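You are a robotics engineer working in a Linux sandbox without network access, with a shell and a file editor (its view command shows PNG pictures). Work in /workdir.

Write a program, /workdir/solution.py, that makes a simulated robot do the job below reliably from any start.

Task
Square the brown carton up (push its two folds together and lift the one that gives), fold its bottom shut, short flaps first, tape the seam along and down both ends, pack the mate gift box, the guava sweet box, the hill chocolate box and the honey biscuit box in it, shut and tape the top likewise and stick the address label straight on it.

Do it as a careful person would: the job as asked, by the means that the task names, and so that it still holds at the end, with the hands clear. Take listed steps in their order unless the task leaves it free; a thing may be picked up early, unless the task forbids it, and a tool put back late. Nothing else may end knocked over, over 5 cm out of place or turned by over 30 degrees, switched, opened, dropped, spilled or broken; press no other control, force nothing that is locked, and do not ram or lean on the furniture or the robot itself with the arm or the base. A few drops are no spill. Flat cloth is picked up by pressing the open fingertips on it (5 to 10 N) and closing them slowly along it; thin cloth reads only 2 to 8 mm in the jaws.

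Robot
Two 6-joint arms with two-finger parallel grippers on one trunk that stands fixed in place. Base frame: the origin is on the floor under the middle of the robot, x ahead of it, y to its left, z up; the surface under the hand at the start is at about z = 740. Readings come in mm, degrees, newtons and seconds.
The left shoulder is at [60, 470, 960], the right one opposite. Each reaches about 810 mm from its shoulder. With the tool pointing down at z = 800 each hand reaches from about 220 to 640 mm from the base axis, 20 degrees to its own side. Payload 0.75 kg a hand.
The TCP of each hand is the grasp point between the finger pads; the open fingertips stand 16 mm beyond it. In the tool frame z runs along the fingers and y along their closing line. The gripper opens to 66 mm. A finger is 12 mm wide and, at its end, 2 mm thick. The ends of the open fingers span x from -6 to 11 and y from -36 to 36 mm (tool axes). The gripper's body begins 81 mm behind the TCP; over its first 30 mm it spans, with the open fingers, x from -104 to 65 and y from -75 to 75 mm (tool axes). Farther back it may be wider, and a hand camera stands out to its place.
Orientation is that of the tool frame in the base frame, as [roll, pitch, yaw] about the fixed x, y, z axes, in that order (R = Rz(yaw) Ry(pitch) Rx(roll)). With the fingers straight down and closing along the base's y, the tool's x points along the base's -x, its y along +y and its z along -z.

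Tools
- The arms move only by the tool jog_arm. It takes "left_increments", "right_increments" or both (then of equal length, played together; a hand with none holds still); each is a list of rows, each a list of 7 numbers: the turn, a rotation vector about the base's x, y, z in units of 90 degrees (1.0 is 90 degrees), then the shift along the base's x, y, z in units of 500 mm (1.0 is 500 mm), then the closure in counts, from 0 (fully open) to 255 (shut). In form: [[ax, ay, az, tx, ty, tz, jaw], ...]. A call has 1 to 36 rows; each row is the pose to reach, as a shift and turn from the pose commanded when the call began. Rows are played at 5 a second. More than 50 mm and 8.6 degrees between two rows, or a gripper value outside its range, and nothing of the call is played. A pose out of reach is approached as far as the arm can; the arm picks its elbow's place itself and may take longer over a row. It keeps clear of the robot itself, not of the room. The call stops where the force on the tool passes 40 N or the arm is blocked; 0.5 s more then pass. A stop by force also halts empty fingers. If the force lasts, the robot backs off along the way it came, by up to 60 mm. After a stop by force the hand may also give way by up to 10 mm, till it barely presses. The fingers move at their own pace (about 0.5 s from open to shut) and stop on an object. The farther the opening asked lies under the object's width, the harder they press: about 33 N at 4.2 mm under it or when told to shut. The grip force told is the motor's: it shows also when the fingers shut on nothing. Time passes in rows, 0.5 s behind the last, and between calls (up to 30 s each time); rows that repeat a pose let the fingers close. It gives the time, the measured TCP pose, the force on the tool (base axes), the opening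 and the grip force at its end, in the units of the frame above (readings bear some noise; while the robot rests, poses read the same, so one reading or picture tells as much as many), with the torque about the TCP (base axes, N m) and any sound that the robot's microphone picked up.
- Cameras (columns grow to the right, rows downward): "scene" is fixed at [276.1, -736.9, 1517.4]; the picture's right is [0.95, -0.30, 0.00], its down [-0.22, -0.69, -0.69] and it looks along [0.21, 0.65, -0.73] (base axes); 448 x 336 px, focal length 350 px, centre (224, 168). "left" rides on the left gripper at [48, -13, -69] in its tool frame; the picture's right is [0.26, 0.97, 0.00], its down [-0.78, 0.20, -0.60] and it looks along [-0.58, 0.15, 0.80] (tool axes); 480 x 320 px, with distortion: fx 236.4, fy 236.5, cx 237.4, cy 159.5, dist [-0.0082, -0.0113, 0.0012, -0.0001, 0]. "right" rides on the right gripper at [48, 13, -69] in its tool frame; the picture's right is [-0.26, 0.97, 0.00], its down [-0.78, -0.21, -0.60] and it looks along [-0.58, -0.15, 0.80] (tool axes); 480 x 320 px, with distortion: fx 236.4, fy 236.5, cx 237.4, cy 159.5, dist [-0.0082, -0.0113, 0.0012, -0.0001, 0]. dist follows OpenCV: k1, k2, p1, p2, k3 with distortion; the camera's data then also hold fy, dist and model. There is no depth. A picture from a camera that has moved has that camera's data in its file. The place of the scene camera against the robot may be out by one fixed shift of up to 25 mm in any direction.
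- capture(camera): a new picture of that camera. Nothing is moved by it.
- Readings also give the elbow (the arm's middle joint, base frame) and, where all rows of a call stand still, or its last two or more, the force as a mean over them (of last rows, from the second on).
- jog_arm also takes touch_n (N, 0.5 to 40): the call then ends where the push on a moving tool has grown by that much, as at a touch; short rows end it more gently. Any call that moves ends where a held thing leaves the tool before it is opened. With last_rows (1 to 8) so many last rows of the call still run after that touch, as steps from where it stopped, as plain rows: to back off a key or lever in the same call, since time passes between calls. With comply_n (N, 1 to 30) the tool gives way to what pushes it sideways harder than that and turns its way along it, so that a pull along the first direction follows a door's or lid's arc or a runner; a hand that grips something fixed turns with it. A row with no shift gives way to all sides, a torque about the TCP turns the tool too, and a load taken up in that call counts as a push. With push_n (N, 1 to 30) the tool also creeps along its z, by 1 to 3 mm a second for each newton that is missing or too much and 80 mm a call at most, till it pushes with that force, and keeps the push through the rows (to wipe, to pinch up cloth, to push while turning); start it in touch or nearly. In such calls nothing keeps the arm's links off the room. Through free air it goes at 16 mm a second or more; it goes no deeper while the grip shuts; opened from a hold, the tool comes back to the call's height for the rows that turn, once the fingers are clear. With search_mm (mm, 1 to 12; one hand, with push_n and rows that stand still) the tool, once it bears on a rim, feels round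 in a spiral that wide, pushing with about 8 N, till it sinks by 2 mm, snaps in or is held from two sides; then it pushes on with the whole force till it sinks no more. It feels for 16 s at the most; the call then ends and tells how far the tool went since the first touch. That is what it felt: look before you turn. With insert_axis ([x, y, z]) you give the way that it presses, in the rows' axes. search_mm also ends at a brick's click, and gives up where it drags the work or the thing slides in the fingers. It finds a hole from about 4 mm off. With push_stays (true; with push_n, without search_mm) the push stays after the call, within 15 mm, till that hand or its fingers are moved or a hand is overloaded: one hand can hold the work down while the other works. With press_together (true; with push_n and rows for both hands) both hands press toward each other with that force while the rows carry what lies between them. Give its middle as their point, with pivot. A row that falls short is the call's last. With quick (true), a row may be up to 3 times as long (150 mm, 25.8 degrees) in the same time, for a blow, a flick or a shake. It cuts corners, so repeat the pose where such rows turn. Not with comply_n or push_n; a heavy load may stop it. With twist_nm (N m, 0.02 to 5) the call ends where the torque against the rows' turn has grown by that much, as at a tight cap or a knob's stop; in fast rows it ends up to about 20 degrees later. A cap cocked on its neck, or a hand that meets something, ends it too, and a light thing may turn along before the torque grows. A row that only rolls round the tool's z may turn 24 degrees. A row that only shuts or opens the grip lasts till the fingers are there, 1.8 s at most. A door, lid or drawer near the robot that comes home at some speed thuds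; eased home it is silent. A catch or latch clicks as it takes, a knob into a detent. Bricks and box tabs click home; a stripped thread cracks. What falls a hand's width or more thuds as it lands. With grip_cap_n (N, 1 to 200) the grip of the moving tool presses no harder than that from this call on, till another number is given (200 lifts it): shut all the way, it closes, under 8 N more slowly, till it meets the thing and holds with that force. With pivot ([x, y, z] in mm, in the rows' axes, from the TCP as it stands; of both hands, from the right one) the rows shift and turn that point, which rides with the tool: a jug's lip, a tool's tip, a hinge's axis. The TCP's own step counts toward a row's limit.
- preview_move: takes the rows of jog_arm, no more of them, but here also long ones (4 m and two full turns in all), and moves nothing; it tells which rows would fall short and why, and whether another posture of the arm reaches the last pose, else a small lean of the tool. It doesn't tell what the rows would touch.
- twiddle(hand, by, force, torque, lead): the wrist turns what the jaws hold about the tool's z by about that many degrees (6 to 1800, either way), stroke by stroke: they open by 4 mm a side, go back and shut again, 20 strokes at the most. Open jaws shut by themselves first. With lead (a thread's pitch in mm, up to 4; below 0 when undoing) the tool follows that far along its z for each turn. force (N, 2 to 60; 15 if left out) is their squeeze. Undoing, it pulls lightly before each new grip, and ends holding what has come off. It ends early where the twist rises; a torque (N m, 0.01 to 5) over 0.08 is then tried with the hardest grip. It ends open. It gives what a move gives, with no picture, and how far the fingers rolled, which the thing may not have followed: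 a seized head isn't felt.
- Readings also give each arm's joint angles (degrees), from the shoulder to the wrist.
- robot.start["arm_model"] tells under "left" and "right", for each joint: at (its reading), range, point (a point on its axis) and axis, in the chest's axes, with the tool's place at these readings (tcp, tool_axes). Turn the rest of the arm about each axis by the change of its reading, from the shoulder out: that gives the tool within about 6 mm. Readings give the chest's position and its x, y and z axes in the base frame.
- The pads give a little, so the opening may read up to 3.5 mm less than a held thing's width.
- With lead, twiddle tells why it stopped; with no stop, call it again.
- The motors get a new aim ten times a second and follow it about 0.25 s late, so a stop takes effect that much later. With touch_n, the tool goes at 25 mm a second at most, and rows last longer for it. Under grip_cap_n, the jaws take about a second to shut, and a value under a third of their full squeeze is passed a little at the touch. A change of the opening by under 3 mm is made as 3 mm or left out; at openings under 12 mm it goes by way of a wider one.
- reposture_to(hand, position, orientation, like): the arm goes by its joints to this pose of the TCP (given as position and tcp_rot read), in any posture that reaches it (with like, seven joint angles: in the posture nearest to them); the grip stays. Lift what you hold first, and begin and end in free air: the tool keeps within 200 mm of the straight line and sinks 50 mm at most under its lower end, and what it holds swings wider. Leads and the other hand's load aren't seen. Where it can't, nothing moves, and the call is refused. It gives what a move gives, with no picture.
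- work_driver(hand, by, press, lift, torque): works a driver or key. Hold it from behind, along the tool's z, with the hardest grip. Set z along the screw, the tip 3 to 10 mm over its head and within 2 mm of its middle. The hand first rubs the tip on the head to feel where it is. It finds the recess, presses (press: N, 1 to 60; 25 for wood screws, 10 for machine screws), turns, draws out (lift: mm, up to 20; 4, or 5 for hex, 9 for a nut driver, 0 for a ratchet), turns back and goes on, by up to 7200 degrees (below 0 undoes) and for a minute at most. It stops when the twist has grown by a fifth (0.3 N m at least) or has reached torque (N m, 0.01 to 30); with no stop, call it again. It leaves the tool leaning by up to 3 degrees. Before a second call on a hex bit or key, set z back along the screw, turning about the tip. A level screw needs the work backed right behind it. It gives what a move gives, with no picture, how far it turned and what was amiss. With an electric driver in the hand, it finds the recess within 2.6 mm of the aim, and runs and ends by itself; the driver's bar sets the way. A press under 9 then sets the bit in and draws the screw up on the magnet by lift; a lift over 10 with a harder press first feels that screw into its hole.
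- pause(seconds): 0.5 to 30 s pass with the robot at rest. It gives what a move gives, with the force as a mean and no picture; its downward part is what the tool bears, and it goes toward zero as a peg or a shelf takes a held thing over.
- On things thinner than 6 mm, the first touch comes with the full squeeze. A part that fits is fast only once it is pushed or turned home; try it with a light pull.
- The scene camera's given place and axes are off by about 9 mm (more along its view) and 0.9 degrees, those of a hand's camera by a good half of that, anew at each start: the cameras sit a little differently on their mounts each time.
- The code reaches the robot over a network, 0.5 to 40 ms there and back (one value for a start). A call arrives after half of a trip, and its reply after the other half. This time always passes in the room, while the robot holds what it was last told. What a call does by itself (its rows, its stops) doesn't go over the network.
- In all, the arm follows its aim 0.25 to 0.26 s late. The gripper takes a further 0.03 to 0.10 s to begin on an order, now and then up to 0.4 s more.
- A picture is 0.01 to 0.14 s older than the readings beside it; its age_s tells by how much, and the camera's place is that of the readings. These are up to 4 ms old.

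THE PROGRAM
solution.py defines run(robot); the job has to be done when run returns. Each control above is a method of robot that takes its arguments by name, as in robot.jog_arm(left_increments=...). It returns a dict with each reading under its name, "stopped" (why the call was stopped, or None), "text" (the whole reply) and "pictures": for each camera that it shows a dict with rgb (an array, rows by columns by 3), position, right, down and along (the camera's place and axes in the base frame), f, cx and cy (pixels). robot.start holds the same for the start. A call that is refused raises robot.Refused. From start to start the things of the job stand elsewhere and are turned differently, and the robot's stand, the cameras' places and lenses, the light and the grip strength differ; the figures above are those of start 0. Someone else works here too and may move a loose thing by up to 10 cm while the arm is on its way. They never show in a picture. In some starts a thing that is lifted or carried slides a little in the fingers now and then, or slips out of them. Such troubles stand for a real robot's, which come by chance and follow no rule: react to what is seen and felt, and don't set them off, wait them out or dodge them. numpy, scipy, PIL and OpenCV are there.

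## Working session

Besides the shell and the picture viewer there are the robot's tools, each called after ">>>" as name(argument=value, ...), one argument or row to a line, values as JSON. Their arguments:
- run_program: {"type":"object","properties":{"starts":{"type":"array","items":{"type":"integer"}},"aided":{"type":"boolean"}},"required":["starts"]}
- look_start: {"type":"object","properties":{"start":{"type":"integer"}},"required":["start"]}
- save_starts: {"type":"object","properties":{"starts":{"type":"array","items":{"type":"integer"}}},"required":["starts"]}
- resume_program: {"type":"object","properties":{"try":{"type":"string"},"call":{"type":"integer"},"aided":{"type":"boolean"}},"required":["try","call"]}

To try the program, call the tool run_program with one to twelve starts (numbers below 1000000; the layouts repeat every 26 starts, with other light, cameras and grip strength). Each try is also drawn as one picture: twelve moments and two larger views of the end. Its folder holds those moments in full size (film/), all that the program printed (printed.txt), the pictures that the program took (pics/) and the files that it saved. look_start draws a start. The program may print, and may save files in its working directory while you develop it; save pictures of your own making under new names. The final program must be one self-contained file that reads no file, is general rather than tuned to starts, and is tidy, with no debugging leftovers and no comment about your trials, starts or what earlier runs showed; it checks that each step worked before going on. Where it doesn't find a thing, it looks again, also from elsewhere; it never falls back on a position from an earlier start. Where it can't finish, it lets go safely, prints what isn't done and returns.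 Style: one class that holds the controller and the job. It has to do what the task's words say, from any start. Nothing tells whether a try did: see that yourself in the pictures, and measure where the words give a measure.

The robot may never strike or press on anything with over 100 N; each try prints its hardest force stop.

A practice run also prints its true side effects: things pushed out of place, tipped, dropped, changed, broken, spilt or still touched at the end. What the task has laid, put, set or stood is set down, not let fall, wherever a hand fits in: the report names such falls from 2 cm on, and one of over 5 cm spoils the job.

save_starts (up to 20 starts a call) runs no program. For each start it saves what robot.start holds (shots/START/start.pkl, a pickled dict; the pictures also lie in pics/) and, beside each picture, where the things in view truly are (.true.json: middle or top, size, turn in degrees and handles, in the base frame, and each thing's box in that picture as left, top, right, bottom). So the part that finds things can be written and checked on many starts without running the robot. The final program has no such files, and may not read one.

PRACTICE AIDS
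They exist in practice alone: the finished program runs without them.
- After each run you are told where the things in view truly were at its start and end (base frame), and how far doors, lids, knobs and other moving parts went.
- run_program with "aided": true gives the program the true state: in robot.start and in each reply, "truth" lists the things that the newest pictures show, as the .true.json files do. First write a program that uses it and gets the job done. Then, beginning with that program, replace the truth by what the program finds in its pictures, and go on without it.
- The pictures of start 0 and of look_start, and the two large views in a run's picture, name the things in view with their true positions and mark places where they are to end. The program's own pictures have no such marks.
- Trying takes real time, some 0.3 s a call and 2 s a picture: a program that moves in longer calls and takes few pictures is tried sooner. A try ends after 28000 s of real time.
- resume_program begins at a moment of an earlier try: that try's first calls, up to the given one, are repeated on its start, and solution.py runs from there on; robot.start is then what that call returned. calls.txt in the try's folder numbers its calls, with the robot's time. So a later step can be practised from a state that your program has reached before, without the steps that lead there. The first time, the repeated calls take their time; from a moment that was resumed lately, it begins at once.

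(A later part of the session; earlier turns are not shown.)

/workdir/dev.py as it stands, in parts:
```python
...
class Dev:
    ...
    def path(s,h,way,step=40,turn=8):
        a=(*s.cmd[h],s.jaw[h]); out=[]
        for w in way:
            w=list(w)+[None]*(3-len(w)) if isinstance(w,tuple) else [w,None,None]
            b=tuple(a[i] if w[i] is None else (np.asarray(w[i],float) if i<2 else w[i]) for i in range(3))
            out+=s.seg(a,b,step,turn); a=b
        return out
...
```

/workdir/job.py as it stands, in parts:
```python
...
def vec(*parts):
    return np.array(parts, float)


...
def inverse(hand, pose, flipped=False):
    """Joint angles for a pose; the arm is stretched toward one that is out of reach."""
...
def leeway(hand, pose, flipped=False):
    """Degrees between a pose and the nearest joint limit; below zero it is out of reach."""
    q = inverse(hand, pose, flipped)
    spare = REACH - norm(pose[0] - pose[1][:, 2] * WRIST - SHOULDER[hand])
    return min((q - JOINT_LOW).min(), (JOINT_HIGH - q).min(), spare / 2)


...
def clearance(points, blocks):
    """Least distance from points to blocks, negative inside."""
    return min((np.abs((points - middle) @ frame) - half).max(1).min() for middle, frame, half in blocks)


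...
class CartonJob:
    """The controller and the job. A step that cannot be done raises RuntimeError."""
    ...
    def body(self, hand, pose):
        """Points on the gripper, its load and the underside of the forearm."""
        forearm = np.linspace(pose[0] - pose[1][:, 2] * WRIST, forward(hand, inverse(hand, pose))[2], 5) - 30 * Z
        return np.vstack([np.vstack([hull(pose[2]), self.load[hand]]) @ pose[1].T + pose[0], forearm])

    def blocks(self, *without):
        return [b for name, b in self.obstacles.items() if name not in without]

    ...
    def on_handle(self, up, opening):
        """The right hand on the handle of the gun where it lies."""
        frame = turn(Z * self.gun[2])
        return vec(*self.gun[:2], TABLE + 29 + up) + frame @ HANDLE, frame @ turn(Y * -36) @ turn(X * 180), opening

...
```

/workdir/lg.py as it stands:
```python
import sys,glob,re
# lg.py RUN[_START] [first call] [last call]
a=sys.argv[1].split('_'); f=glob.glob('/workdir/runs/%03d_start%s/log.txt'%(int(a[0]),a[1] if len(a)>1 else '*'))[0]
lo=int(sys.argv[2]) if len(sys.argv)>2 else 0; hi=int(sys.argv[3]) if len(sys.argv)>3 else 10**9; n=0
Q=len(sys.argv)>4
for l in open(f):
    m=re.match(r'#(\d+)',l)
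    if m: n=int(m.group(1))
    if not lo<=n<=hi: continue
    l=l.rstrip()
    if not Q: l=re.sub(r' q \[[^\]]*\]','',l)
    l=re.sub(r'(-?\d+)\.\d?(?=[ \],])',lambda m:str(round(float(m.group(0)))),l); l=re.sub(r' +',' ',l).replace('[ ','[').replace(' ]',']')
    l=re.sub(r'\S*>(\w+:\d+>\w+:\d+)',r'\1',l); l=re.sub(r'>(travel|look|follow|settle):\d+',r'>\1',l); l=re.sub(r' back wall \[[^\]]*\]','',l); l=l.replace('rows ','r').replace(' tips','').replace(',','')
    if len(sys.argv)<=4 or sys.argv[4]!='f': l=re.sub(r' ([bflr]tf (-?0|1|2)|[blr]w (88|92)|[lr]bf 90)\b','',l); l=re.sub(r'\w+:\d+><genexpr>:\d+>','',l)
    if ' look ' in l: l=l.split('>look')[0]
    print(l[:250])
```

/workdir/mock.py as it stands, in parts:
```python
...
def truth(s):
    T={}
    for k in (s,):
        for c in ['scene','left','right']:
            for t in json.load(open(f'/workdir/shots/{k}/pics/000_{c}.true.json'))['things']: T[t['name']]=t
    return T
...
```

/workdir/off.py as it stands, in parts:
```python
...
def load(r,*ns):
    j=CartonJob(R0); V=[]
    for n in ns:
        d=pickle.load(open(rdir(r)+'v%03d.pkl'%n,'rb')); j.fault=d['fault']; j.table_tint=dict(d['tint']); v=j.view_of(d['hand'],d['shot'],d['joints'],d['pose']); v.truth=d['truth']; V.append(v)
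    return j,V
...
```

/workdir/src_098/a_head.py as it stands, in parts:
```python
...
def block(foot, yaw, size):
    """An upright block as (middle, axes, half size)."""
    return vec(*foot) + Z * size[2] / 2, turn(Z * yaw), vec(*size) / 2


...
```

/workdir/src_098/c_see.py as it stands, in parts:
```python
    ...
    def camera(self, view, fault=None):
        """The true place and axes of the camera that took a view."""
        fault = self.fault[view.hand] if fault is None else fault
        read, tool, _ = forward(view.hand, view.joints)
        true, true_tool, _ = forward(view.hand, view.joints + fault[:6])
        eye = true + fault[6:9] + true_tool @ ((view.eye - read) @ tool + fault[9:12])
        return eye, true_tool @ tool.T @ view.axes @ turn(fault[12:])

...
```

```bash
cd /workdir; python3 - <<'E'
import json
for k in range(26):
    T={}
    for c in ['scene','left','right']:
        for t in json.load(open(f'shots/{k}/pics/000_{c}.true.json'))['things']: T[t['name']]=t
    f=[t for n,t in T.items() if 'feeder' in n or 'dispenser' in n]
    g=T.get('red tape gun'); l=T.get('address label')
    print(k,'gun',g and (g['centre'][:2],g['yaw']),'label',l and (l['centre'],l.get('yaw')),[(t['name'],t['centre'],t.get('yaw'),t.get('size')) for t in f])
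print(T.keys())
E
python3 lg.py 98_6 150 175 | cut -c1-260
```

```text
0 gun None label ([590.0, 80.0, 815.0], -90.0) [('label feeder', [616.0, 80.0, 777.0], -90.0, [120.0, 118.0, 75.0])]
1 gun None label ([603.0, 21.0, 815.0], -103.0) []
2 gun None label ([615.0, -40.0, 815.0], -74.0) [('label feeder', [640.0, -33.0, 777.0], -74.0, [120.0, 118.0, 75.0])]
3 gun None label ([623.0, -37.0, 815.0], -88.0) []
4 gun None label ([565.0, 43.0, 815.0], -102.0) []
5 gun None label ([641.0, 112.0, 815.0], -60.0) [('label feeder', [663.0, 125.0, 777.0], -60.0, [120.0, 118.0, 75.0])]
6 gun None label ([540.0, 30.0, 815.0], -90.0) []
7 gun None label ([572.0, 84.0, 815.0], -86.0) []
8 gun ([520.0, -660.0], 8.0) label ([613.0, -59.0, 815.0], -62.0) []
9 gun None label ([549.0, 110.0, 815.0], -85.0) [('label feeder', [575.0, 112.0, 777.0], -85.0, [120.0, 118.0, 75.0])]
10 gun None label ([577.0, 72.0, 815.0], -71.0) [('label feeder', [602.0, 81.0, 777.0], -71.0, [120.0, 118.0, 75.0])]
11 gun None label ([590.0, 130.0, 815.0], -90.0) []
12 gun None label ([655.0, 160.0, 815.0], -88.0) [('label feeder', [681.0, 161.0, 777.0], -88.0, [120.0, 118.0, 75.0])]
13 gun None label ([613.0, 115.0, 815.0], -76.0) [('label feeder', [638.0, 121.0, 777.0], -76.0, [120.0, 118.0, 75.0])]
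14 gun None label ([621.0, 104.0, 815.0], -74.0) [('label feeder', [646.0, 111.0, 777.0], -74.0, [120.0, 118.0, 75.0])]
15 gun None label ([630.0, 72.0, 815.0], -95.0) []
16 gun None label ([490.0, 180.0, 815.0], -90.0) [('label feeder', [516.0, 180.0, 777.0], -90.0, [120.0, 118.0, 75.0])]
17 gun None label ([540.0, 30.0, 815.0], -90.0) []
18 gun None label ([540.0, 80.0, 815.0], -90.0) [('label feeder', [566.0, 80.0, 777.0], -90.0, [120.0, 118.0, 75.0])]
19 gun None label ([594.0, -27.0, 815.0], -120.0) [('label feeder', [616.0, -40.0, 777.0], -120.0, [120.0, 118.0, 75.0])]
20 gun None label ([629.0, 136.0, 815.0], -98.0) [('label feeder', [655.0, 132.0, 777.0], -98.0, [120.0, 118.0, 75.0])]
21 gun None label ([623.0, 36.0, 815.0], -91.0) []
22 gun ([439.0, -550.0], 19.0) label ([551.0, 63.0, 815.0], -118.0) []
23 gun None label ([614.0, 117.0, 815.0], -106.0) [('label feeder', [639.0, 110.0, 777.0], -106.0, [120.0, 118.0, 75.0])]
24 gun None label ([607.0, 130.0, 815.0], -91.0) [('label feeder', [633.0, 129.0, 777.0], -91.0, [120.0, 118.0, 75.0])]
25 gun None label ([538.0, 149.0, 815.0], -76.0) [('label feeder', [564.0, 155.0, 777.0], -76.0, [120.0, 118.0, 75.0])]
dict_keys(['brown carton', 'mate gift box', 'brown carton inside', 'guava sweet box', 'hill chocolate box', 'honey biscuit box', 'address label', 'brown carton back top flap', 'brown carton front top flap', 'brown carton back wall', 'brown carton left top flap', 'brown carton left wall', 'leaflet', 'brown carton back bottom flap', 'label feeder', 'brown carton front bottom flap'])
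#150 t228 roll_along:1428>roll:1400 r2 | r [129 21 1052] lag [-3 2 -2] F [2 -7 1] w 23.0
 T bbf 90 fbf 90 roller [112 -1 11] tilt 24 skew [-1 0] read [125 -6 -1] 31
 M -0.75 w 23 ff 33
#151 t229 roll_along:1428>roll:1400 r2 | r [123 25 1052] lag [-3 0 -2] F [4 -8 1] w 23.0
 T bbf 90 fbf 90 roller [120 0 11] tilt 24 skew [-1 0] read [132 -4 -1] 31
 M -0.80 w 23 ff 33
#152 t230 roll_along:1428>roll:1400 r2 | r [110 28 1042] lag [4 1 8] F [2 -6 -4] w 22.1
 T bbf 90 fbf 90 roller [153 0 -24] tilt 34 skew [-2 0] read [149 -9 -15] 33
 M 0.17 w 22 ff 33
#153 t234 end_tape:1435>roll:1400 r16 | r [108 24 988] lag [22 -2 7] F [-7 2 -1] w 22 ['heard: rip']
 T bbf 90 fbf 90 roller [138 3 -62] tilt 27 skew [-5 -1] read [131 -6 -47] 24
 M 0.85 w 22 ff 32
#154 t238 lay_tape:1454>roll:1400 r16 | r [172 1 1055] lag [2 0 12] F [0 2 -8] w 22 ['heard: snap']
 T bbf 90 fbf 90 roller [153 -4 -55] tilt 59 skew [-1 0] read [143 -11 -46] 56
 M 0.22 w 22 ff 33
#155 t240 end_tape:1438>roll:1400 r12 | r [103 -76 1163] lag [5 -3 10] F [-1 7 -1] w 22.1
 T bbf 90 fbf 90 roller [195 -101 51] tilt 61 skew [-1 0] read [183 -110 59] 58
 M 0.28 w 22 ff 33
#156 t242 <lambda>:1648>lay_tape:1455 r3 | l [380 -14 976] lag [-1 -4 4] F [0 0 -4] w 55.7
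 T bbf 90 fbf 90 roller [193 -103 51] tilt 61 skew [-1 0] read [182 -110 59] 58
#157 t243 tape_seen:1468>travel r5 | l [263 73 1064] lag [0 0 3] F [4 -5 2] w 65.9
 T bbf 90 fbf 90 roller [194 -102 50] tilt 61 skew [-1 0] read [182 -110 59] 58
#158 look left tape_seen:1469
 fit <lambda>:1648>tape_seen:1470 [369 -91 66] -> [379 -99 66] sd [2 1 0] agree 0.75
 taped 1.00 158
 taped 0.95 158
#159 t248 bring_gun:1348>travel r26 | r [386 -462 1005] lag [0 0 0] F [0 1 1] w 0 | l [324 191 1114] lag [0 0 0] F [0 -1 0] w 66 ['heard: thud' 'stopped in row 16 (right hand): the held thing left the tool; the commanded pose is now the measured one'
 T front [408 -15 876] 155 90 bbf 90 fbf 90 roller [-151 -347 -134] tilt -147 skew [13 55] read [-153 -169 -23] 109
#160 t248 put_gun:1355>bring_gun:1345 r2 | r [386 -464 1052] lag [0 2 2] F [0 -2 -2] w 65.6
 T front [408 -15 876] 155 90 bbf 90 fbf 90
#161 t249 bring_gun:1346>travel r2 | l [326 188 1117] lag [1 0 1] F [-6 2 -4] w 65.9
 T front [408 -15 876] 155 90 bbf 90 fbf 90
#162 t251 repose:519>travel r7 | r [369 -476 1046] lag [-1 0 -1] F [-6 0 -3] w 65.6
 T front [408 -15 876] 155 90 bbf 90 fbf 90
#163 look right search:818
 fit take_gun:1315>search:819><lambda>:1315>seek_gun:800 [245 -609 96] -> [243 -589 95] sd [2 1 1] agree 0.59
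#164 t254 take_gun:1317>travel r7 | r [265 -634 893] lag [-1 3 3] F [0 -1 2] w 65.6
 T front [408 -15 876] 155 90 bbf 90 fbf 90
#165 look right take_gun:1318
 fit take_gun:1318>seek_gun:800 [281 -785 -90] -> [293 -788 -84] sd [1 1 0] agree 0.75
#166 t257 take_gun:1317>travel r14 | r [270 -747 894] lag [1 -1 2] F [3 -3 -1] w 65.6
 T front [408 -15 876] 155 90 bbf 90 fbf 90
#167 look right take_gun:1318
 fit take_gun:1318>seek_gun:800 [247 -595 90] -> [238 -598 96] sd [0 1 0] agree 0.94
#168 t261 take_gun:1317>travel r14 | r [260 -640 896] lag [-1 1 0] F [-3 4 0] w 65.6
 T front [408 -15 876] 155 90 bbf 90 fbf 90
#169 look right take_gun:1318
 fit take_gun:1318>seek_gun:800 [281 -785 -90] -> [292 -789 -84] sd [1 1 0] agree 0.84
#170 t264 take_gun:1317>travel r14 | r [270 -747 894] lag [0 -1 2] F [4 -4 -1] w 65.6
 T front [408 -15 876] 155 90 bbf 90 fbf 90
#171 look right take_gun:1318
 fit take_gun:1318>seek_gun:800 [247 -595 90] -> [238 -598 96] sd [0 0 0] agree 0.94
#172 t268 take_gun:1317>travel r14 | r [258 -640 897] lag [1 1 -1] F [-3 3 0] w 65.6
 T front [408 -15 876] 155 90 bbf 90 fbf 90
#173 look right take_gun:1318
 fit take_gun:1318>seek_gun:800 [281 -785 -90] -> [291 -789 -85] sd [1 1 0] agree 0.82
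#174 t272 take_gun:1317>travel r14 | r [268 -748 894] lag [2 0 2] F [3 -3 -3] w 65.6
 T front [408 -15 876] 155 90 bbf 90 fbf 90
#175 look right take_gun:1318
 fit take_gun:1318>seek_gun:800 [247 -595 90] -> [238 -598 96] sd [0 0 0] agree 0.94
```

```bash
cd /workdir; cat vw.py | head -30; python3 vw.py 98_6 3 0.7 f163 f165 f167; python3 lg.py 90_17 196 215 | cut -c1-200 | grep -v " T front"
```

```text
import sys,cv2,numpy as np,glob
# usage: vw.py run cols scale name1 name2 ...   (names ending with ~ are turned by 180)
def main(run,cols,scale,names,out='view/a.png'):
    import os
    if os.path.exists(out): os.remove(out)
    R=glob.glob('/workdir/runs/%03d_%s'%(int(run.split('_')[0]),'start'+run.split('_')[1] if '_' in run else '*'))[0]+'/'
    fs=[]
    for n in names:
        fl=n.endswith('~'); n=n.rstrip('~')
        fs+=[(f,fl) for f in sorted(glob.glob(R+n+'.png'))]
    ims=[]
    for f,fl in fs:
        i=cv2.imread(f)
        if fl: i=np.ascontiguousarray(i[::-1,::-1])
        i=cv2.resize(i,None,fx=scale,fy=scale,interpolation=cv2.INTER_CUBIC if scale>1 else cv2.INTER_AREA)
        cv2.putText(i,f.split('/')[-1][:-4],(3,14),cv2.FONT_HERSHEY_SIMPLEX,0.5,(0,255,255),1); ims.append(i)
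    h=max(i.shape[0] for i in ims); w=max(i.shape[1] for i in ims)
    M=np.zeros(((len(ims)+cols-1)//cols*h,cols*w,3),np.uint8)
    for k,i in enumerate(ims):
        r,c=divmod(k,cols); M[r*h:r*h+i.shape[0],c*w:c*w+i.shape[1]]=i
    cv2.imwrite(out,M)
if __name__=='__main__': main(sys.argv[1],int(sys.argv[2]),float(sys.argv[3]),sys.argv[4:])
#196 t285 bring_gun:1285>travel r26 | r [350 -294 1070] lag [0 0 0] F [-2 0 -2] w 0 | l [325 190 1117] lag [0 0 0] F [-2 1 -2] w 66 ['heard: thud' 'stopped in row 10 (right hand): the held thing left 
#197 t286 put_gun:1292>bring_gun:1282 r2 | r [349 -294 1118] lag [1 0 2] F [-4 -3 -5] w 66.1
#198 t287 bring_gun:1283>travel r2 | l [327 188 1117] lag [-1 0 1] F [-4 3 -5] w 66.1
#199 t288 repose:503>travel r5 | r [342 -314 1045] lag [0 0 0] F [-6 -3 -4] w 66.1
#200 look right search:802
 fit take_gun:1254>search:803><lambda>:1254>seek_gun:784 [438 -520 66] -> [440 -526 66] sd [1 1 1] agree 0.86
#201 t291 take_gun:1256>travel r11 | r [439 -573 895] lag [0 1 1] F [1 0 3] w 66.1
#202 look right take_gun:1257
 fit take_gun:1257>seek_gun:784 [442 -528 66] -> [441 -530 66] sd [0 0 0] agree 0.83
#203 t292 bring_gun:1284>take_gun:1260 r4 | r [439 -576 799] lag [0 0 -1] F [2 0 2] w 56.0
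#204 t294 bring_gun:1284>take_gun:1262 r3 | r [439 -575 756] lag [0 0 0] F [-3 2 3] w 56.0
#205 t294 bring_gun:1284>take_gun:1264 r1 | r [439 -576 756] lag [0 0 0] F [-4 4 2] w 21.8
#206 t297 bring_gun:1284>take_gun:1265 r9 | r [436 -578 920] lag [3 2 6] F [0 0 -8] w 21.8
#207 t299 bring_gun:1285>travel r7 | r [349 -683 920] lag [2 -1 6] F [4 -5 -4] w 22 | l [328 188 1118] lag [-2 1 0] F [-1 1 -2] w 66.1
#208 t300 tape:1366>put_gun:1294 r4 | r [348 -683 828] lag [3 -1 3] F [1 -2 -1] w 21.8
#209 t302 tape:1366>put_gun:1296 r8 | r [349 -684 755] lag [2 0 1] F [-4 4 6] w 21.8
#210 t303 tape:1366>put_gun:1298 r1 | r [350 -686 755] lag [2 2 1] F [-2 2 3] w 55.7
#211 t304 tape:1366>put_gun:1299 r4 | r [349 -685 865] lag [2 1 1] F [-1 1 -4] w 55.7
#212 t308 overview:946>travel r16 | l [328 187 1118] lag [-2 1 0] F [0 2 -1] w 66 | r [328 -336 1111] lag [-1 1 1] F [0 -1 -3] w 65.8
#213 look left overview:947
#214 look right overview:947
 fit see_boxes:752>seek_box:738 [330 255 740 120] -> [330 255 740 120] sd [20 20 2 10] agree 0.00
 fit see_boxes:752>seek_box:738 [555 180 740 90] -> [555 188 739 91] sd [1 1 1 1] agree 1.00
 fit see_boxes:752>seek_box:738 [247 165 740 46] -> [247 165 740 46] sd [20 20 2 10] agree 0.00
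 fit see_boxes:752>seek_box:738 [443 166 740 10] -> [443 166 740 9] sd [1 1 1 1] agree 0.98
 fit see_carton:1150>find_card:960 [362 -90 67 -2 90 90 90 90] -> [369 -88 65 -1 90 90 85 88] sd [1 0 0 1 8 8 3 3] agree 0.82
FAILED at call 214 0f wall %.0f'%(ksteps[k][0]link.nj.now['time_s']time.time()-t0)); steps[k][1]()
 ~~~~~~~~~~~^^
 File "/workdir/job.py" line 1531 in <lambda>
 (f'fold the long {side} flaps' self.fold_long_flaps) (f'tape the {side}' lambda: self.tape(tab))]
 ~~~~~~~~~^^^^^
 File "/workdir/job.py" line 1370 in tape
 raise RuntimeError('the tape does not lie all along the seam')
RuntimeError: the tape does not lie all along the seam

 P215 front [411 -11 876] 156 90 bbf 90 fbf 90
```

View /workdir/view/a.png

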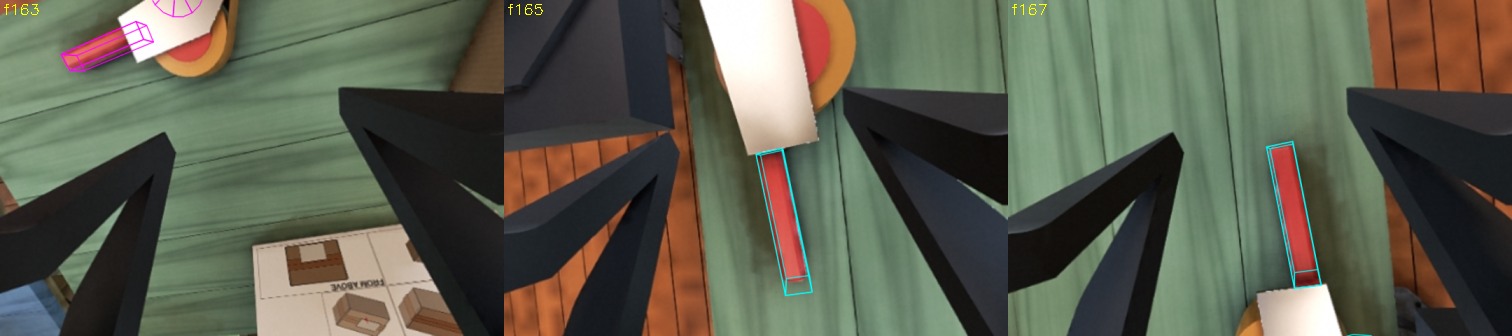

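```bash
cd /workdir; grep -H -o "\['[^]]*reach[^]]*\]" runs/09*/log.txt | cut -c1-260 | head -8; grep -c "reach" runs/098*/log.txt; ls runs/098_start6 | grep -v "png\|pkl"; python3 - <<'E'
import glob,re,pickle
G={}
for f in sorted(glob.glob('runs/0[89]*_start*/log.txt')):
    k=int(f.split('start')[1].split('/')[0])
    for l in open(f):
        if 'study' in l and 'seek_gun' in l:
            G[k%26]=[round(float(x)) for x in re.findall(r'-> \[([^\]]*)\]',l)[0].split()]; break
print(sorted(G.items()))
E
python3 lg.py 98_12 98 112 q| grep -v " T " | cut -c1-250
```

```text
runs/098_start12/log.txt:['right hand out of reach, approached as far as the arm can: row 8 (row 8: joint 6 at its end (1 is at the shoulder); short by 9.0 mm and 1.0 degrees)']
runs/098_start12/log.txt:['right hand out of reach, approached as far as the arm can: row 1 (row 1: joint 6 at its end (1 is at the shoulder); short by 24.0 mm and 9.0 degrees)']
runs/098_start16/log.txt:['right hand out of reach, approached as far as the arm can: row 15 (row 15: joint 5 at its end (1 is at the shoulder); short by 3.0 mm and 4.0 degrees)']
runs/098_start3/log.txt:['right hand out of reach, approached as far as the arm can: row 3 (row 3: joint 6 at its end (1 is at the shoulder); short by 7.0 mm and 0.0 degrees)']
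runs/098_start11/log.txt:0
runs/098_start12/log.txt:2
runs/098_start16/log.txt:7
runs/098_start19/log.txt:0
runs/098_start2/log.txt:0
runs/098_start3/log.txt:1
runs/098_start6/log.txt:0
runs/098_start7/log.txt:0
runs/098_start8/log.txt:0
runs/098_start9/log.txt:2
calls.txt
film
log.txt
pics
printed.txt
solution.py
[(1, [392, -624, -9]), (2, [474, -637, -12]), (3, [447, -707, 32]), (4, [422, -609, -13]), (6, [394, -659, 10]), (7, [466, -662, 2]), (8, [515, -660, 8]), (9, [410, -544, 28]), (11, [446, -559, 10]), (12, [548, -438, 2]), (13, [458, -452, 37]), (16, [348, -506, 10]), (17, [392, -657, 10]), (18, [390, -607, 11]), (19, [467, -594, 26]), (22, [440, -551, 19]), (25, [498, -631, -8])]
#98 look right overview:963
 fit see_boxes:768>seek_box:754 [493 326 740 57] -> [493 326 740 57] sd [20 20 2 10] agree 0.00
 fit see_boxes:768>seek_box:754 [508 167 740 154] -> [507 167 739 155] sd [1 1 1 1] agree 1.00
 fit see_boxes:768>seek_box:754 [375 390 740 120] -> [375 390 740 120] sd [20 20 2 10] agree 0.00
 fit see_boxes:768>seek_box:754 [295 299 740 13] -> [295 299 740 13] sd [20 20 2 10] agree 0.00
 fit see_carton:1202>find_card:976 [372 -90 59 0 88 88 50 50] -> [370 -89 63 -1 88 88 44 45] sd [0 1 0 0 8 8 1 1] agree 0.83
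== step 6 tape the bottom: call 98 sim 145 wall 622
#99 t150 take_gun:1317>travel r16 | r [505 -458 895] lag [0 2 1] F [2 0 3] w 66 q [2 5 124 -2 16 176]
#100 look right take_gun:1318
 fit take_gun:1318>seek_gun:800 [557 -439 0] -> [546 -436 1] sd [0 0 0] agree 0.81
#101 t151 tape:1479>take_gun:1321 r4 | r [506 -455 796] lag [-1 1 2] F [2 -1 2] w 56 q [3 20 128 5 -3 171]
#102 t152 tape:1479>take_gun:1323 r3 | r [503 -455 753] lag [2 0 3] F [-5 1 4] w 56 q [3 28 128 2 -11 174]
#103 t153 take_gun:1324>settle r1 | r [504 -453 755] lag [1 -1 1] F [-1 4 -4] w 56 q [3 27 128 1 -10 173]
#104 t155 tape:1479>take_gun:1325 r1 | r [505 -454 757] lag [-1 0 0] F [0 2 -3] w 22 q [3 27 128 2 -10 174]
#105 t158 tape:1479>take_gun:1326 r9 | r [501 -453 883] lag [3 -1 43] F [0 1 -9] w 22 q [3 6 125 -1 15 176] ['right hand out of reach approached as far as the arm can: row 8 (row 8: joint 6 at its end (1 is at the shoulder); short by 9 mm and 1 degre
#106 t158 tape:1479>take_gun:1327 r1 | r [501 -453 884] lag [2 -1 42] F [2 1 -10] w 22 q [3 6 125 -1 16 176]
#107 t159 bring_gun:1348>travel r12 | r [505 -449 887] lag [5 295 273] F [-1 1 -9] w 22 q [3 6 124 3 16 175] | l [323 159 1092] lag [-74 -173 -20] F [-5 4 -5] w 66 q [43 2 81 15 86 -14] ['right hand out of reach approached as far as the arm can: row 
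#108 look left sight_gun:1382
 fit lay_tape:1448>sight_gun:1385 [370 -89 63] -> [371 -91 63] sd [1 1 0] agree 0.89
 fit lay_tape:1448>sight_gun:1387 [0 0 0 0] -> [-3 -1 -23 1] sd [4 6 5 3] agree 0.45
 sighted: aim aside 6
#109 t162 lay_tape:1449>travel r11 | l [402 112 1031] lag [-83 -166 -23] F [3 -8 0] w 66 q [68 18 88 -59 75 -102]
#110 t164 <lambda>:1648>lay_tape:1450 r7 | l [401 115 950] lag [-82 -168 -30] F [0 -1 2] w 66 q [68 24 96 -63 68 -89]
FAILED at call 110 elf.fold_long_flaps) (f'tape the {side}' lambda: self.tape(tab))]
 ~~~~~~~~~^^^^^
 File "/workdir/devrun.py" line 59 in tape
 try: super().tape(tab)
 ~~~~~~~~~~~~^^^^^
 File "/workdir/job.py" line 1481 in tape
 taped = any(self.lay_tape(tab) and self.tape_seen() for _ in range(3))
 File "/workdir/job.py" line 1481 in <genexpr>
 taped = any(self.lay_tape(tab) and self.tape_seen() for _ in range(3))
 ~~~~~~~~~~~~~^^^^^
 File "/workdir/job.py" line 1452 in lay_tape
 raise RuntimeError('the long flaps do not go down')
RuntimeError: the long flaps do not go down

 P111 front [412 -19 876] 153 90 bbf 45 fbf 46 lbf 89 rbf 89 roller [-454 -202 -84] tilt 19 skew [-16 55] read [-458 -198 -81] 18
```

```bash
cd /workdir; grep -h "#107 " runs/098_start12/log.txt | sed -E 's/.*\[(.right hand)/\1/'; grep -n "^107\|^ *107\|^105\|^ *105" runs/098_start12/calls.txt | cut -c1-600; grep -h "reach" runs/098_start3/log.txt | cut -c1-300;  grep -h "reach" runs/098_start16/log.txt | cut -c1-100;  python3 lg.py 98_3 $(grep -h "reach" runs/098_start3/log.txt | sed -E 's/^#([0-9]+).*/\1/') 400 q| grep -v " T " | head -4| cut -c1-250
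```

```text
'right hand out of reach, approached as far as the arm can: row 1 (row 1: joint 6 at its end (1 is at the shoulder); short by 24.0 mm and 9.0 degrees)']
105:105 157.5 s jog_arm
107:107 159.2 s jog_arm
#213 t317 turn_over:1528>carry:1505 rows 4 | l tips [349.5   4.3 852. ] lag [-23.5 -21.2  -1.2] F [-3.1 18.8  2.8] w 66.1 q [  39   44  106  117   67 -149] | r tips [ 339.2 -176.   860.7] lag [-12.1  15.9 -14.4] F [ -4.4 -15.8   3.7] w 65.2 q [  18   33  136  112   78 -175] ['right hand out of reach
#101 t151 <lambda>:1648>tape:1479>take_gun:1321 rows 4 | r tips [ 306.8 -536.9  861. ] lag [ -4.9  -
#102 t152 <lambda>:1648>tape:1479>take_gun:1322>settle:432 rows 2 | r tips [ 306.8 -536.9  860.9] la
#103 t153 <lambda>:1648>tape:1479>take_gun:1322>settle:432 rows 1 | r tips [ 306.7 -536.9  860.8] la
#104 t154 <lambda>:1648>tape:1479>take_gun:1323 rows 3 | r tips [ 306.4 -537.1  859.9] lag [  -4.5  
#105 t154 <lambda>:1648>tape:1479>take_gun:1324>settle:432 rows 1 | r tips [ 306.3 -537.1  859.8] la
#114 t166 <lambda>:1648>tape:1479>take_gun:1323 rows 3 | r tips [ 313.  -543.3  866.5] lag [  -9.5  
#159 t224 <lambda>:1648>travel:507 rows 17 | r tips [ 495.9 -264.4 1152.1] lag [  -3.3   -5.9 -150.9
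#213 t317 turn_over:1528>carry:1505 r4 | l [350 4 852] lag [-24 -21 -1] F [-3 19 3] w 66 q [39 44 106 117 67 -149] | r [339 -176 861] lag [-12 16 -14] F [-4 -16 4] w 65 q [18 33 136 112 78 -175] ['right hand out of reach approached as far as the arm 
#214 t318 turn_over:1528>carry:1505 r2 | l [351 5 832] lag [-24 -22 2] F [1 15 -6] w 66 q [40 40 106 110 55 -142] | r [339 -176 842] lag [-11 16 -14] F [2 -14 -5] w 66 q [19 28 136 110 65 -170]
#215 t320 turn_over:1528>carry:1505 r2 | l [352 5 834] lag [-25 -22 3] F [2 13 -6] w 66 q [41 36 105 99 45 -130] | r [338 -177 843] lag [-9 17 -10] F [-3 -14 -5] w 66 q [22 21 136 104 53 -160]
#216 t321 turn_over:1528>carry:1505 r5 | l [351 64 833] lag [-19 -20 1] F [6 9 -5] w 66 q [35 32 114 96 50 -135] | r [341 -117 846] lag [-13 20 -11] F [-5 -18 3] w 66 q [32 23 129 111 47 -156]Traceback (most recent call last):
  File "/workdir/lg.py", line 16, in <module>
    print(l[:250])
    ~~~~~^^^^^^^^^
BrokenPipeError: [Errno 32] Broken pipe
```

```bash
cd /workdir; cat > /tmp/gu.py <<'E'
import sys; sys.path.insert(0,'/workdir')
from job import *
import pickle
np.set_printoptions(precision=0,suppress=True,linewidth=200)
st=pickle.load(open('shots/0/start.pkl','rb'))
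j=CartonJob(SimpleNamespace(start=st))
G=[(1, [392, -624, -9]), (2, [474, -637, -12]), (3, [447, -707, 32]), (4, [422, -609, -13]), (6, [394, -659, 10]), (7, [466, -662, 2]), (8, [515, -660, 8]), (9, [410, -544, 28]), (11, [446, -559, 10]), (12, [548, -438, 2]), (13, [458, -452, 37]), (16, [348, -526, 10]), (17, [392, -657, 10]), (18, [390, -607, 11]), (19, [467, -594, 26]), (22, [440, -551, 19]), (25, [498, -631, -8])]
def info(g):
    j.gun=vec(*g); P=[j.on_handle(u,56) for u in (0,42,95,170)]
    Q=np.array([inverse(RIGHT,p) for p in P])
    return min(leeway(RIGHT,p) for p in P),Q[:,4].min(),Q[:,5].min(),Q[:,5].max(),min(clearance(j.body(RIGHT,p),j.blocks('table')) for p in P),Q[0]
for k,g in G: print(k,g,*[np.round(a) for a in info(g)])
E
python3 /tmp/gu.py; python3 lg.py 98_16 99 103 q| cut -c1-300
```

```text
1 [392, -624, -9] 29.0 19.0 15.0 119.0 -22.0 [-42.  19. 149. 135.  27.  15.]
2 [474, -637, -12] 36.0 12.0 24.0 139.0 47.0 [-31.  24. 135. 139.  17.  24.]
3 [447, -707, 32] 32.0 50.0 57.0 78.0 115.0 [-54.  38. 102.  50.  50.  57.]
4 [422, -609, -13] 22.0 11.0 10.0 141.0 -4.0 [-31.  20. 147. 153.  24.  10.]
6 [394, -659, 10] 44.0 32.0 39.0 88.0 31.0 [-54.  24. 134.  83.  32.  39.]
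7 [466, -662, 2] 43.0 24.0 48.0 107.0 43.0 [-42.  27. 127.  94.  24.  48.]
8 [515, -660, 8] 38.0 26.0 63.0 108.0 93.0 [-39.  32. 116.  78.  26.  63.]
9 [410, -544, 28] 39.0 33.0 34.0 86.0 11.0 [-39.  23. 138.  85.  33.  34.]
11 [446, -559, 10] 38.0 23.0 29.0 108.0 25.0 [-31.  22. 140. 114.  25.  29.]
12 [548, -438, 2] -4.0 3.0 1.0 179.0 125.0 [  2.  27. 127. 179.  10.   1.]
13 [458, -452, 37] 44.0 29.0 39.0 94.0 77.0 [-20.  24. 134.  90.  29.  39.]
16 [348, -526, 10] 18.0 27.0 4.0 104.0 -46.0 [-39.  17. 160. 127.  34.   4.]
17 [392, -657, 10] 43.0 32.0 38.0 88.0 29.0 [-54.  24. 134.  84.  32.  38.]
18 [390, -607, 11] 35.0 31.0 29.0 92.0 -6.0 [-48.  21. 142.  97.  31.  29.]
19 [467, -594, 26] 41.0 34.0 50.0 89.0 64.0 [-39.  29. 123.  73.  34.  50.]
22 [440, -551, 19] 40.0 28.0 34.0 97.0 27.0 [-34.  23. 138.  98.  28.  34.]
25 [498, -631, -8] 40.0 13.0 35.0 135.0 71.0 [-30.  26. 130. 126.  16.  35.]
#99 t150 take_gun:1317>travel r15 | r [309 -531 894] lag [1 0 2] F [3 -2 -1] w 66 q [-34 -27 156 46 35 98]
 T front [407 -16 876] 155 90 bbf 46 fbf 46 lbf 89 rbf 89
#100 look right take_gun:1318
 fit take_gun:1318>seek_gun:800 [353 -531 0] -> [344 -527 3] sd [0 0 0] agree 0.83
#101 t151 tape:1479>take_gun:1321 r4 | r [307 -537 861] lag [-5 -8 -63] F [2 0 2] w 56 q [-34 -20 160 61 27 82] ["right hand out of reach approached as far as the arm can: row 2 (row 2: the arm would meet the robot's body; short by 15 mm and 1 degree
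 T front [407 -16 876] 155 90 bbf 46 fbf 46 lbf 89 rbf 89
#102 t152 take_gun:1322>settle r2 | r [307 -537 861] lag [-5 -8 -63] F [1 0 3] w 56 q [-34 -20 160 62 27 82] ["right hand out of reach approached as far as the arm can: row 1 (row 1: the arm would meet the robot's body; short by 21 mm and 2 degrees)"
 T front [407 -16 876] 155 90 bbf 46 fbf 46 lbf 89 rbf 89
#103 t153 take_gun:1322>settle r1 | r [307 -537 861] lag [-5 -8 -63] F [0 1 3] w 56 q [-34 -20 160 62 27 82] ["right hand out of reach approached as far as the arm can: row 1 (row 1: the arm would meet the robot's body; short by 3 mm and 5 degrees)"]
 T front [407 -16 876] 155 90 bbf 46 fbf 46 lbf 89 rbf 89
```

```bash
cd /workdir; cat off.py; ls runs/098_start6/film; python3 - <<'E'
import sys; sys.path.insert(0,'/workdir')
import cv2,numpy as np
a=cv2.imread('runs/098_start6/f165.png'); b=cv2.imread('runs/098_start6/f167.png'); 
cv2.imwrite('view/a.png',np.hstack([np.clip(a*1.6,0,255),np.clip(b*1.6,0,255)]).astype(np.uint8))
E
```

```text
"""offline helpers: rebuild views from a run"""
import sys,glob,pickle; sys.path.insert(0,'/workdir')
from job import *
np.set_printoptions(precision=1,suppress=True,linewidth=200)
def rdir(r):
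    a=str(r).split('_'); return glob.glob('/workdir/runs/%03d_start%s/'%(int(a[0]),a[1] if len(a)>1 else '*'))[0]
class R0: start=pickle.load(open('/workdir/shots/0/start.pkl','rb'))
def load(r,*ns):
    j=CartonJob(R0); V=[]
    for n in ns:
        d=pickle.load(open(rdir(r)+'v%03d.pkl'%n,'rb')); j.fault=d['fault']; j.table_tint=dict(d['tint']); v=j.view_of(d['hand'],d['shot'],d['joints'],d['pose']); v.truth=d['truth']; V.append(v)
    return j,V
COL=dict(card=(40,90,160),table=(60,110,60),hidden=(50,50,50),white=(255,255,255),red=(0,0,255),orange=(0,160,255),yellow=(0,255,255),purple=(200,0,160),green=(0,255,0))
def draw(j,v,parts,sc=1.5,reach=4):
    m=np.zeros(v.rgb.shape,np.uint8)
    for k in ('table','orange','card','hidden','white','red','yellow','purple','green'): m[v.masks[k]>.5]=COL[k]
    ims=[cv2.resize(np.uint8(np.clip(v.rgb[...,::-1]*1.3,0,255)),None,fx=sc,fy=sc),cv2.resize(m,None,fx=sc,fy=sc,interpolation=0)]
    for c,Q in parts:
        e=j.edges(v,c,Q,reach)
        for im in ims:
            cv2.polylines(im,[np.int32(np.clip(q*sc+.25,-3000,3000)*8) for q in j.project(v,Q)],True,(255,255,0),1,cv2.LINE_AA,3)
            if e:
                for p in e.found: cv2.circle(im,tuple(np.int32(p*sc+.5).tolist()),2,(255,0,255),-1)
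        if e: print('found',len(e.found),'expected',e.expected)
    return np.hstack(ims)
def show(ims): cv2.imwrite('/workdir/view/a.png',np.vstack(ims))
00_0s.png
01_22s.png
02_41s.png
03_64s.png
04_84s.png
05_102s.png
06_121s.png
07_145s.png
08_175s.png
09_220s.png
10_261s.png
11_276s.png
```

View /workdir/view/a.png

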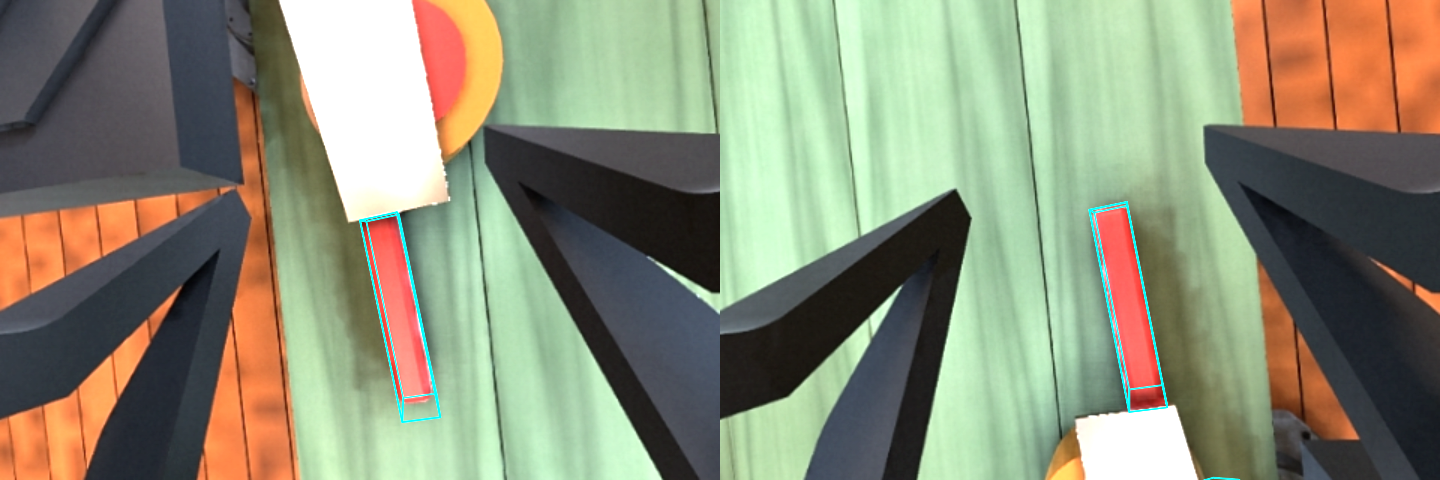

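```bash
cd /workdir; python3 - <<'E'
from off import *
j,V=load('98_6',165,167)
def bp(v,u,w,z):
    e,F=j.camera(v); r=F@np.linalg.inv(v.lens)@vec(u/1.5,w/1.5,1); return e+r*(z-e[2])/r[2]
v=V[0]
for p,z in (((180,166),833),((165,0),833),((240,183),833),((240,183),800),((222,0),800),((25,130),845),((262,130),740),((298,470),740),((360,218),784),((398,212),784),((420,402),784),((348,220),798),((448,202),798),((280,0),798),((412,0),798)): print(p,z,bp(v,*p,z))
print(v.truth.get('red tape gun'))
v=V[1]
for p,z in (((1235-720,0),740),((1272-720,410),740)): print(p,z,bp(v,*p,z))
E
```

```text
(180, 166) 833 [ 172.2 -606.2  833. ]
(165, 0) 833 [ 173.9 -527.2  833. ]
(240, 183) 833 [ 201.6 -618.1  833. ]
(240, 183) 800 [ 185.6 -611.7  800. ]
(222, 0) 800 [ 186.7 -508.7  800. ]
(25, 130) 845 [ 102.7 -581.9  845. ]
(262, 130) 740 [ 178.1 -563.8  740. ]
(298, 470) 740 [ 177.6 -816.5  740. ]
(360, 218) 784 [ 249.4 -638.2  784. ]
(398, 212) 784 [ 271.7 -637.2  784. ]
(420, 402) 784 [ 273.  -747.4  784. ]
(348, 220) 798 [ 244.6 -639.2  798. ]
(448, 202) 798 [ 298.4 -635.7  798. ]
(280, 0) 798 [ 219.6 -514.1  798. ]
(412, 0) 798 [ 290.7 -528.6  798. ]
{'name': 'red tape gun', 'centre': [275.0, -592.0, 767.0], 'size': [307.0, 125.0, 58.0], 'yaw': 95.0, 'tilt': 176, 'foot_top_z': [727.0, 808.0], 'handles': [[266.0, -687.0, 761.0]]}
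(515, 0) 740 [ 175.2 -877.8  740. ]
(552, 410) 740 [ 176.1 -604.9  740. ]
```

```bash
cd /workdir; cat >> /tmp/gu.py <<'E'
print()
j.obstacles['stand']=block((0,0,0),0,(376,1226,833))
def ok(g):
    l,q5,a,b,c,_=info(g); return l>10 and q5>9 and b<150 and c>4
for k,g in G+[(99,[340,-480,-10]),(98,[560,-420,-14]),(97,[360,-560,-13])]:
    C=sorted(itertools.product(range(-30,91,10),range(-60,61,10),range(-30,46,5)),key=lambda d:np.hypot(np.hypot(d[0],d[1]),1.8*d[2]))
    d=next((d for d in C if ok(vec(*g)+d)),None)
    print(k,g,d,np.round(info(g)[4]))
E
python3 /tmp/gu.py | tail -21
```

```text
1 [392, -624, -9] (0, 0, 10) -22.0
2 [474, -637, -12] (0, 0, 0) 49.0
3 [447, -707, 32] (0, 0, 0) 117.0
4 [422, -609, -13] (0, 0, 5) -2.0
6 [394, -659, 10] (0, 0, 0) 61.0
7 [466, -662, 2] (0, 0, 0) 49.0
8 [515, -660, 8] (0, 0, 0) 95.0
9 [410, -544, 28] (0, 0, 0) 33.0
11 [446, -559, 10] (0, 0, 0) 27.0
12 [548, -438, 2] (0, 0, 10) 127.0
13 [458, -452, 37] (0, 0, 0) 79.0
16 [348, -526, 10] (10, -20, 15) -44.0
17 [392, -657, 10] (0, 0, 0) 59.0
18 [390, -607, 11] (0, 0, 0) 25.0
19 [467, -594, 26] (0, 0, 0) 76.0
22 [440, -551, 19] (0, 0, 0) 29.0
25 [498, -631, -8] (0, 0, 0) 73.0
99 [340, -480, -10] (60, 0, -30) -58.0
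98 [560, -420, -14] (0, 0, 0) 136.0
97 [360, -560, -13] (0, -30, 25) -38.0
```

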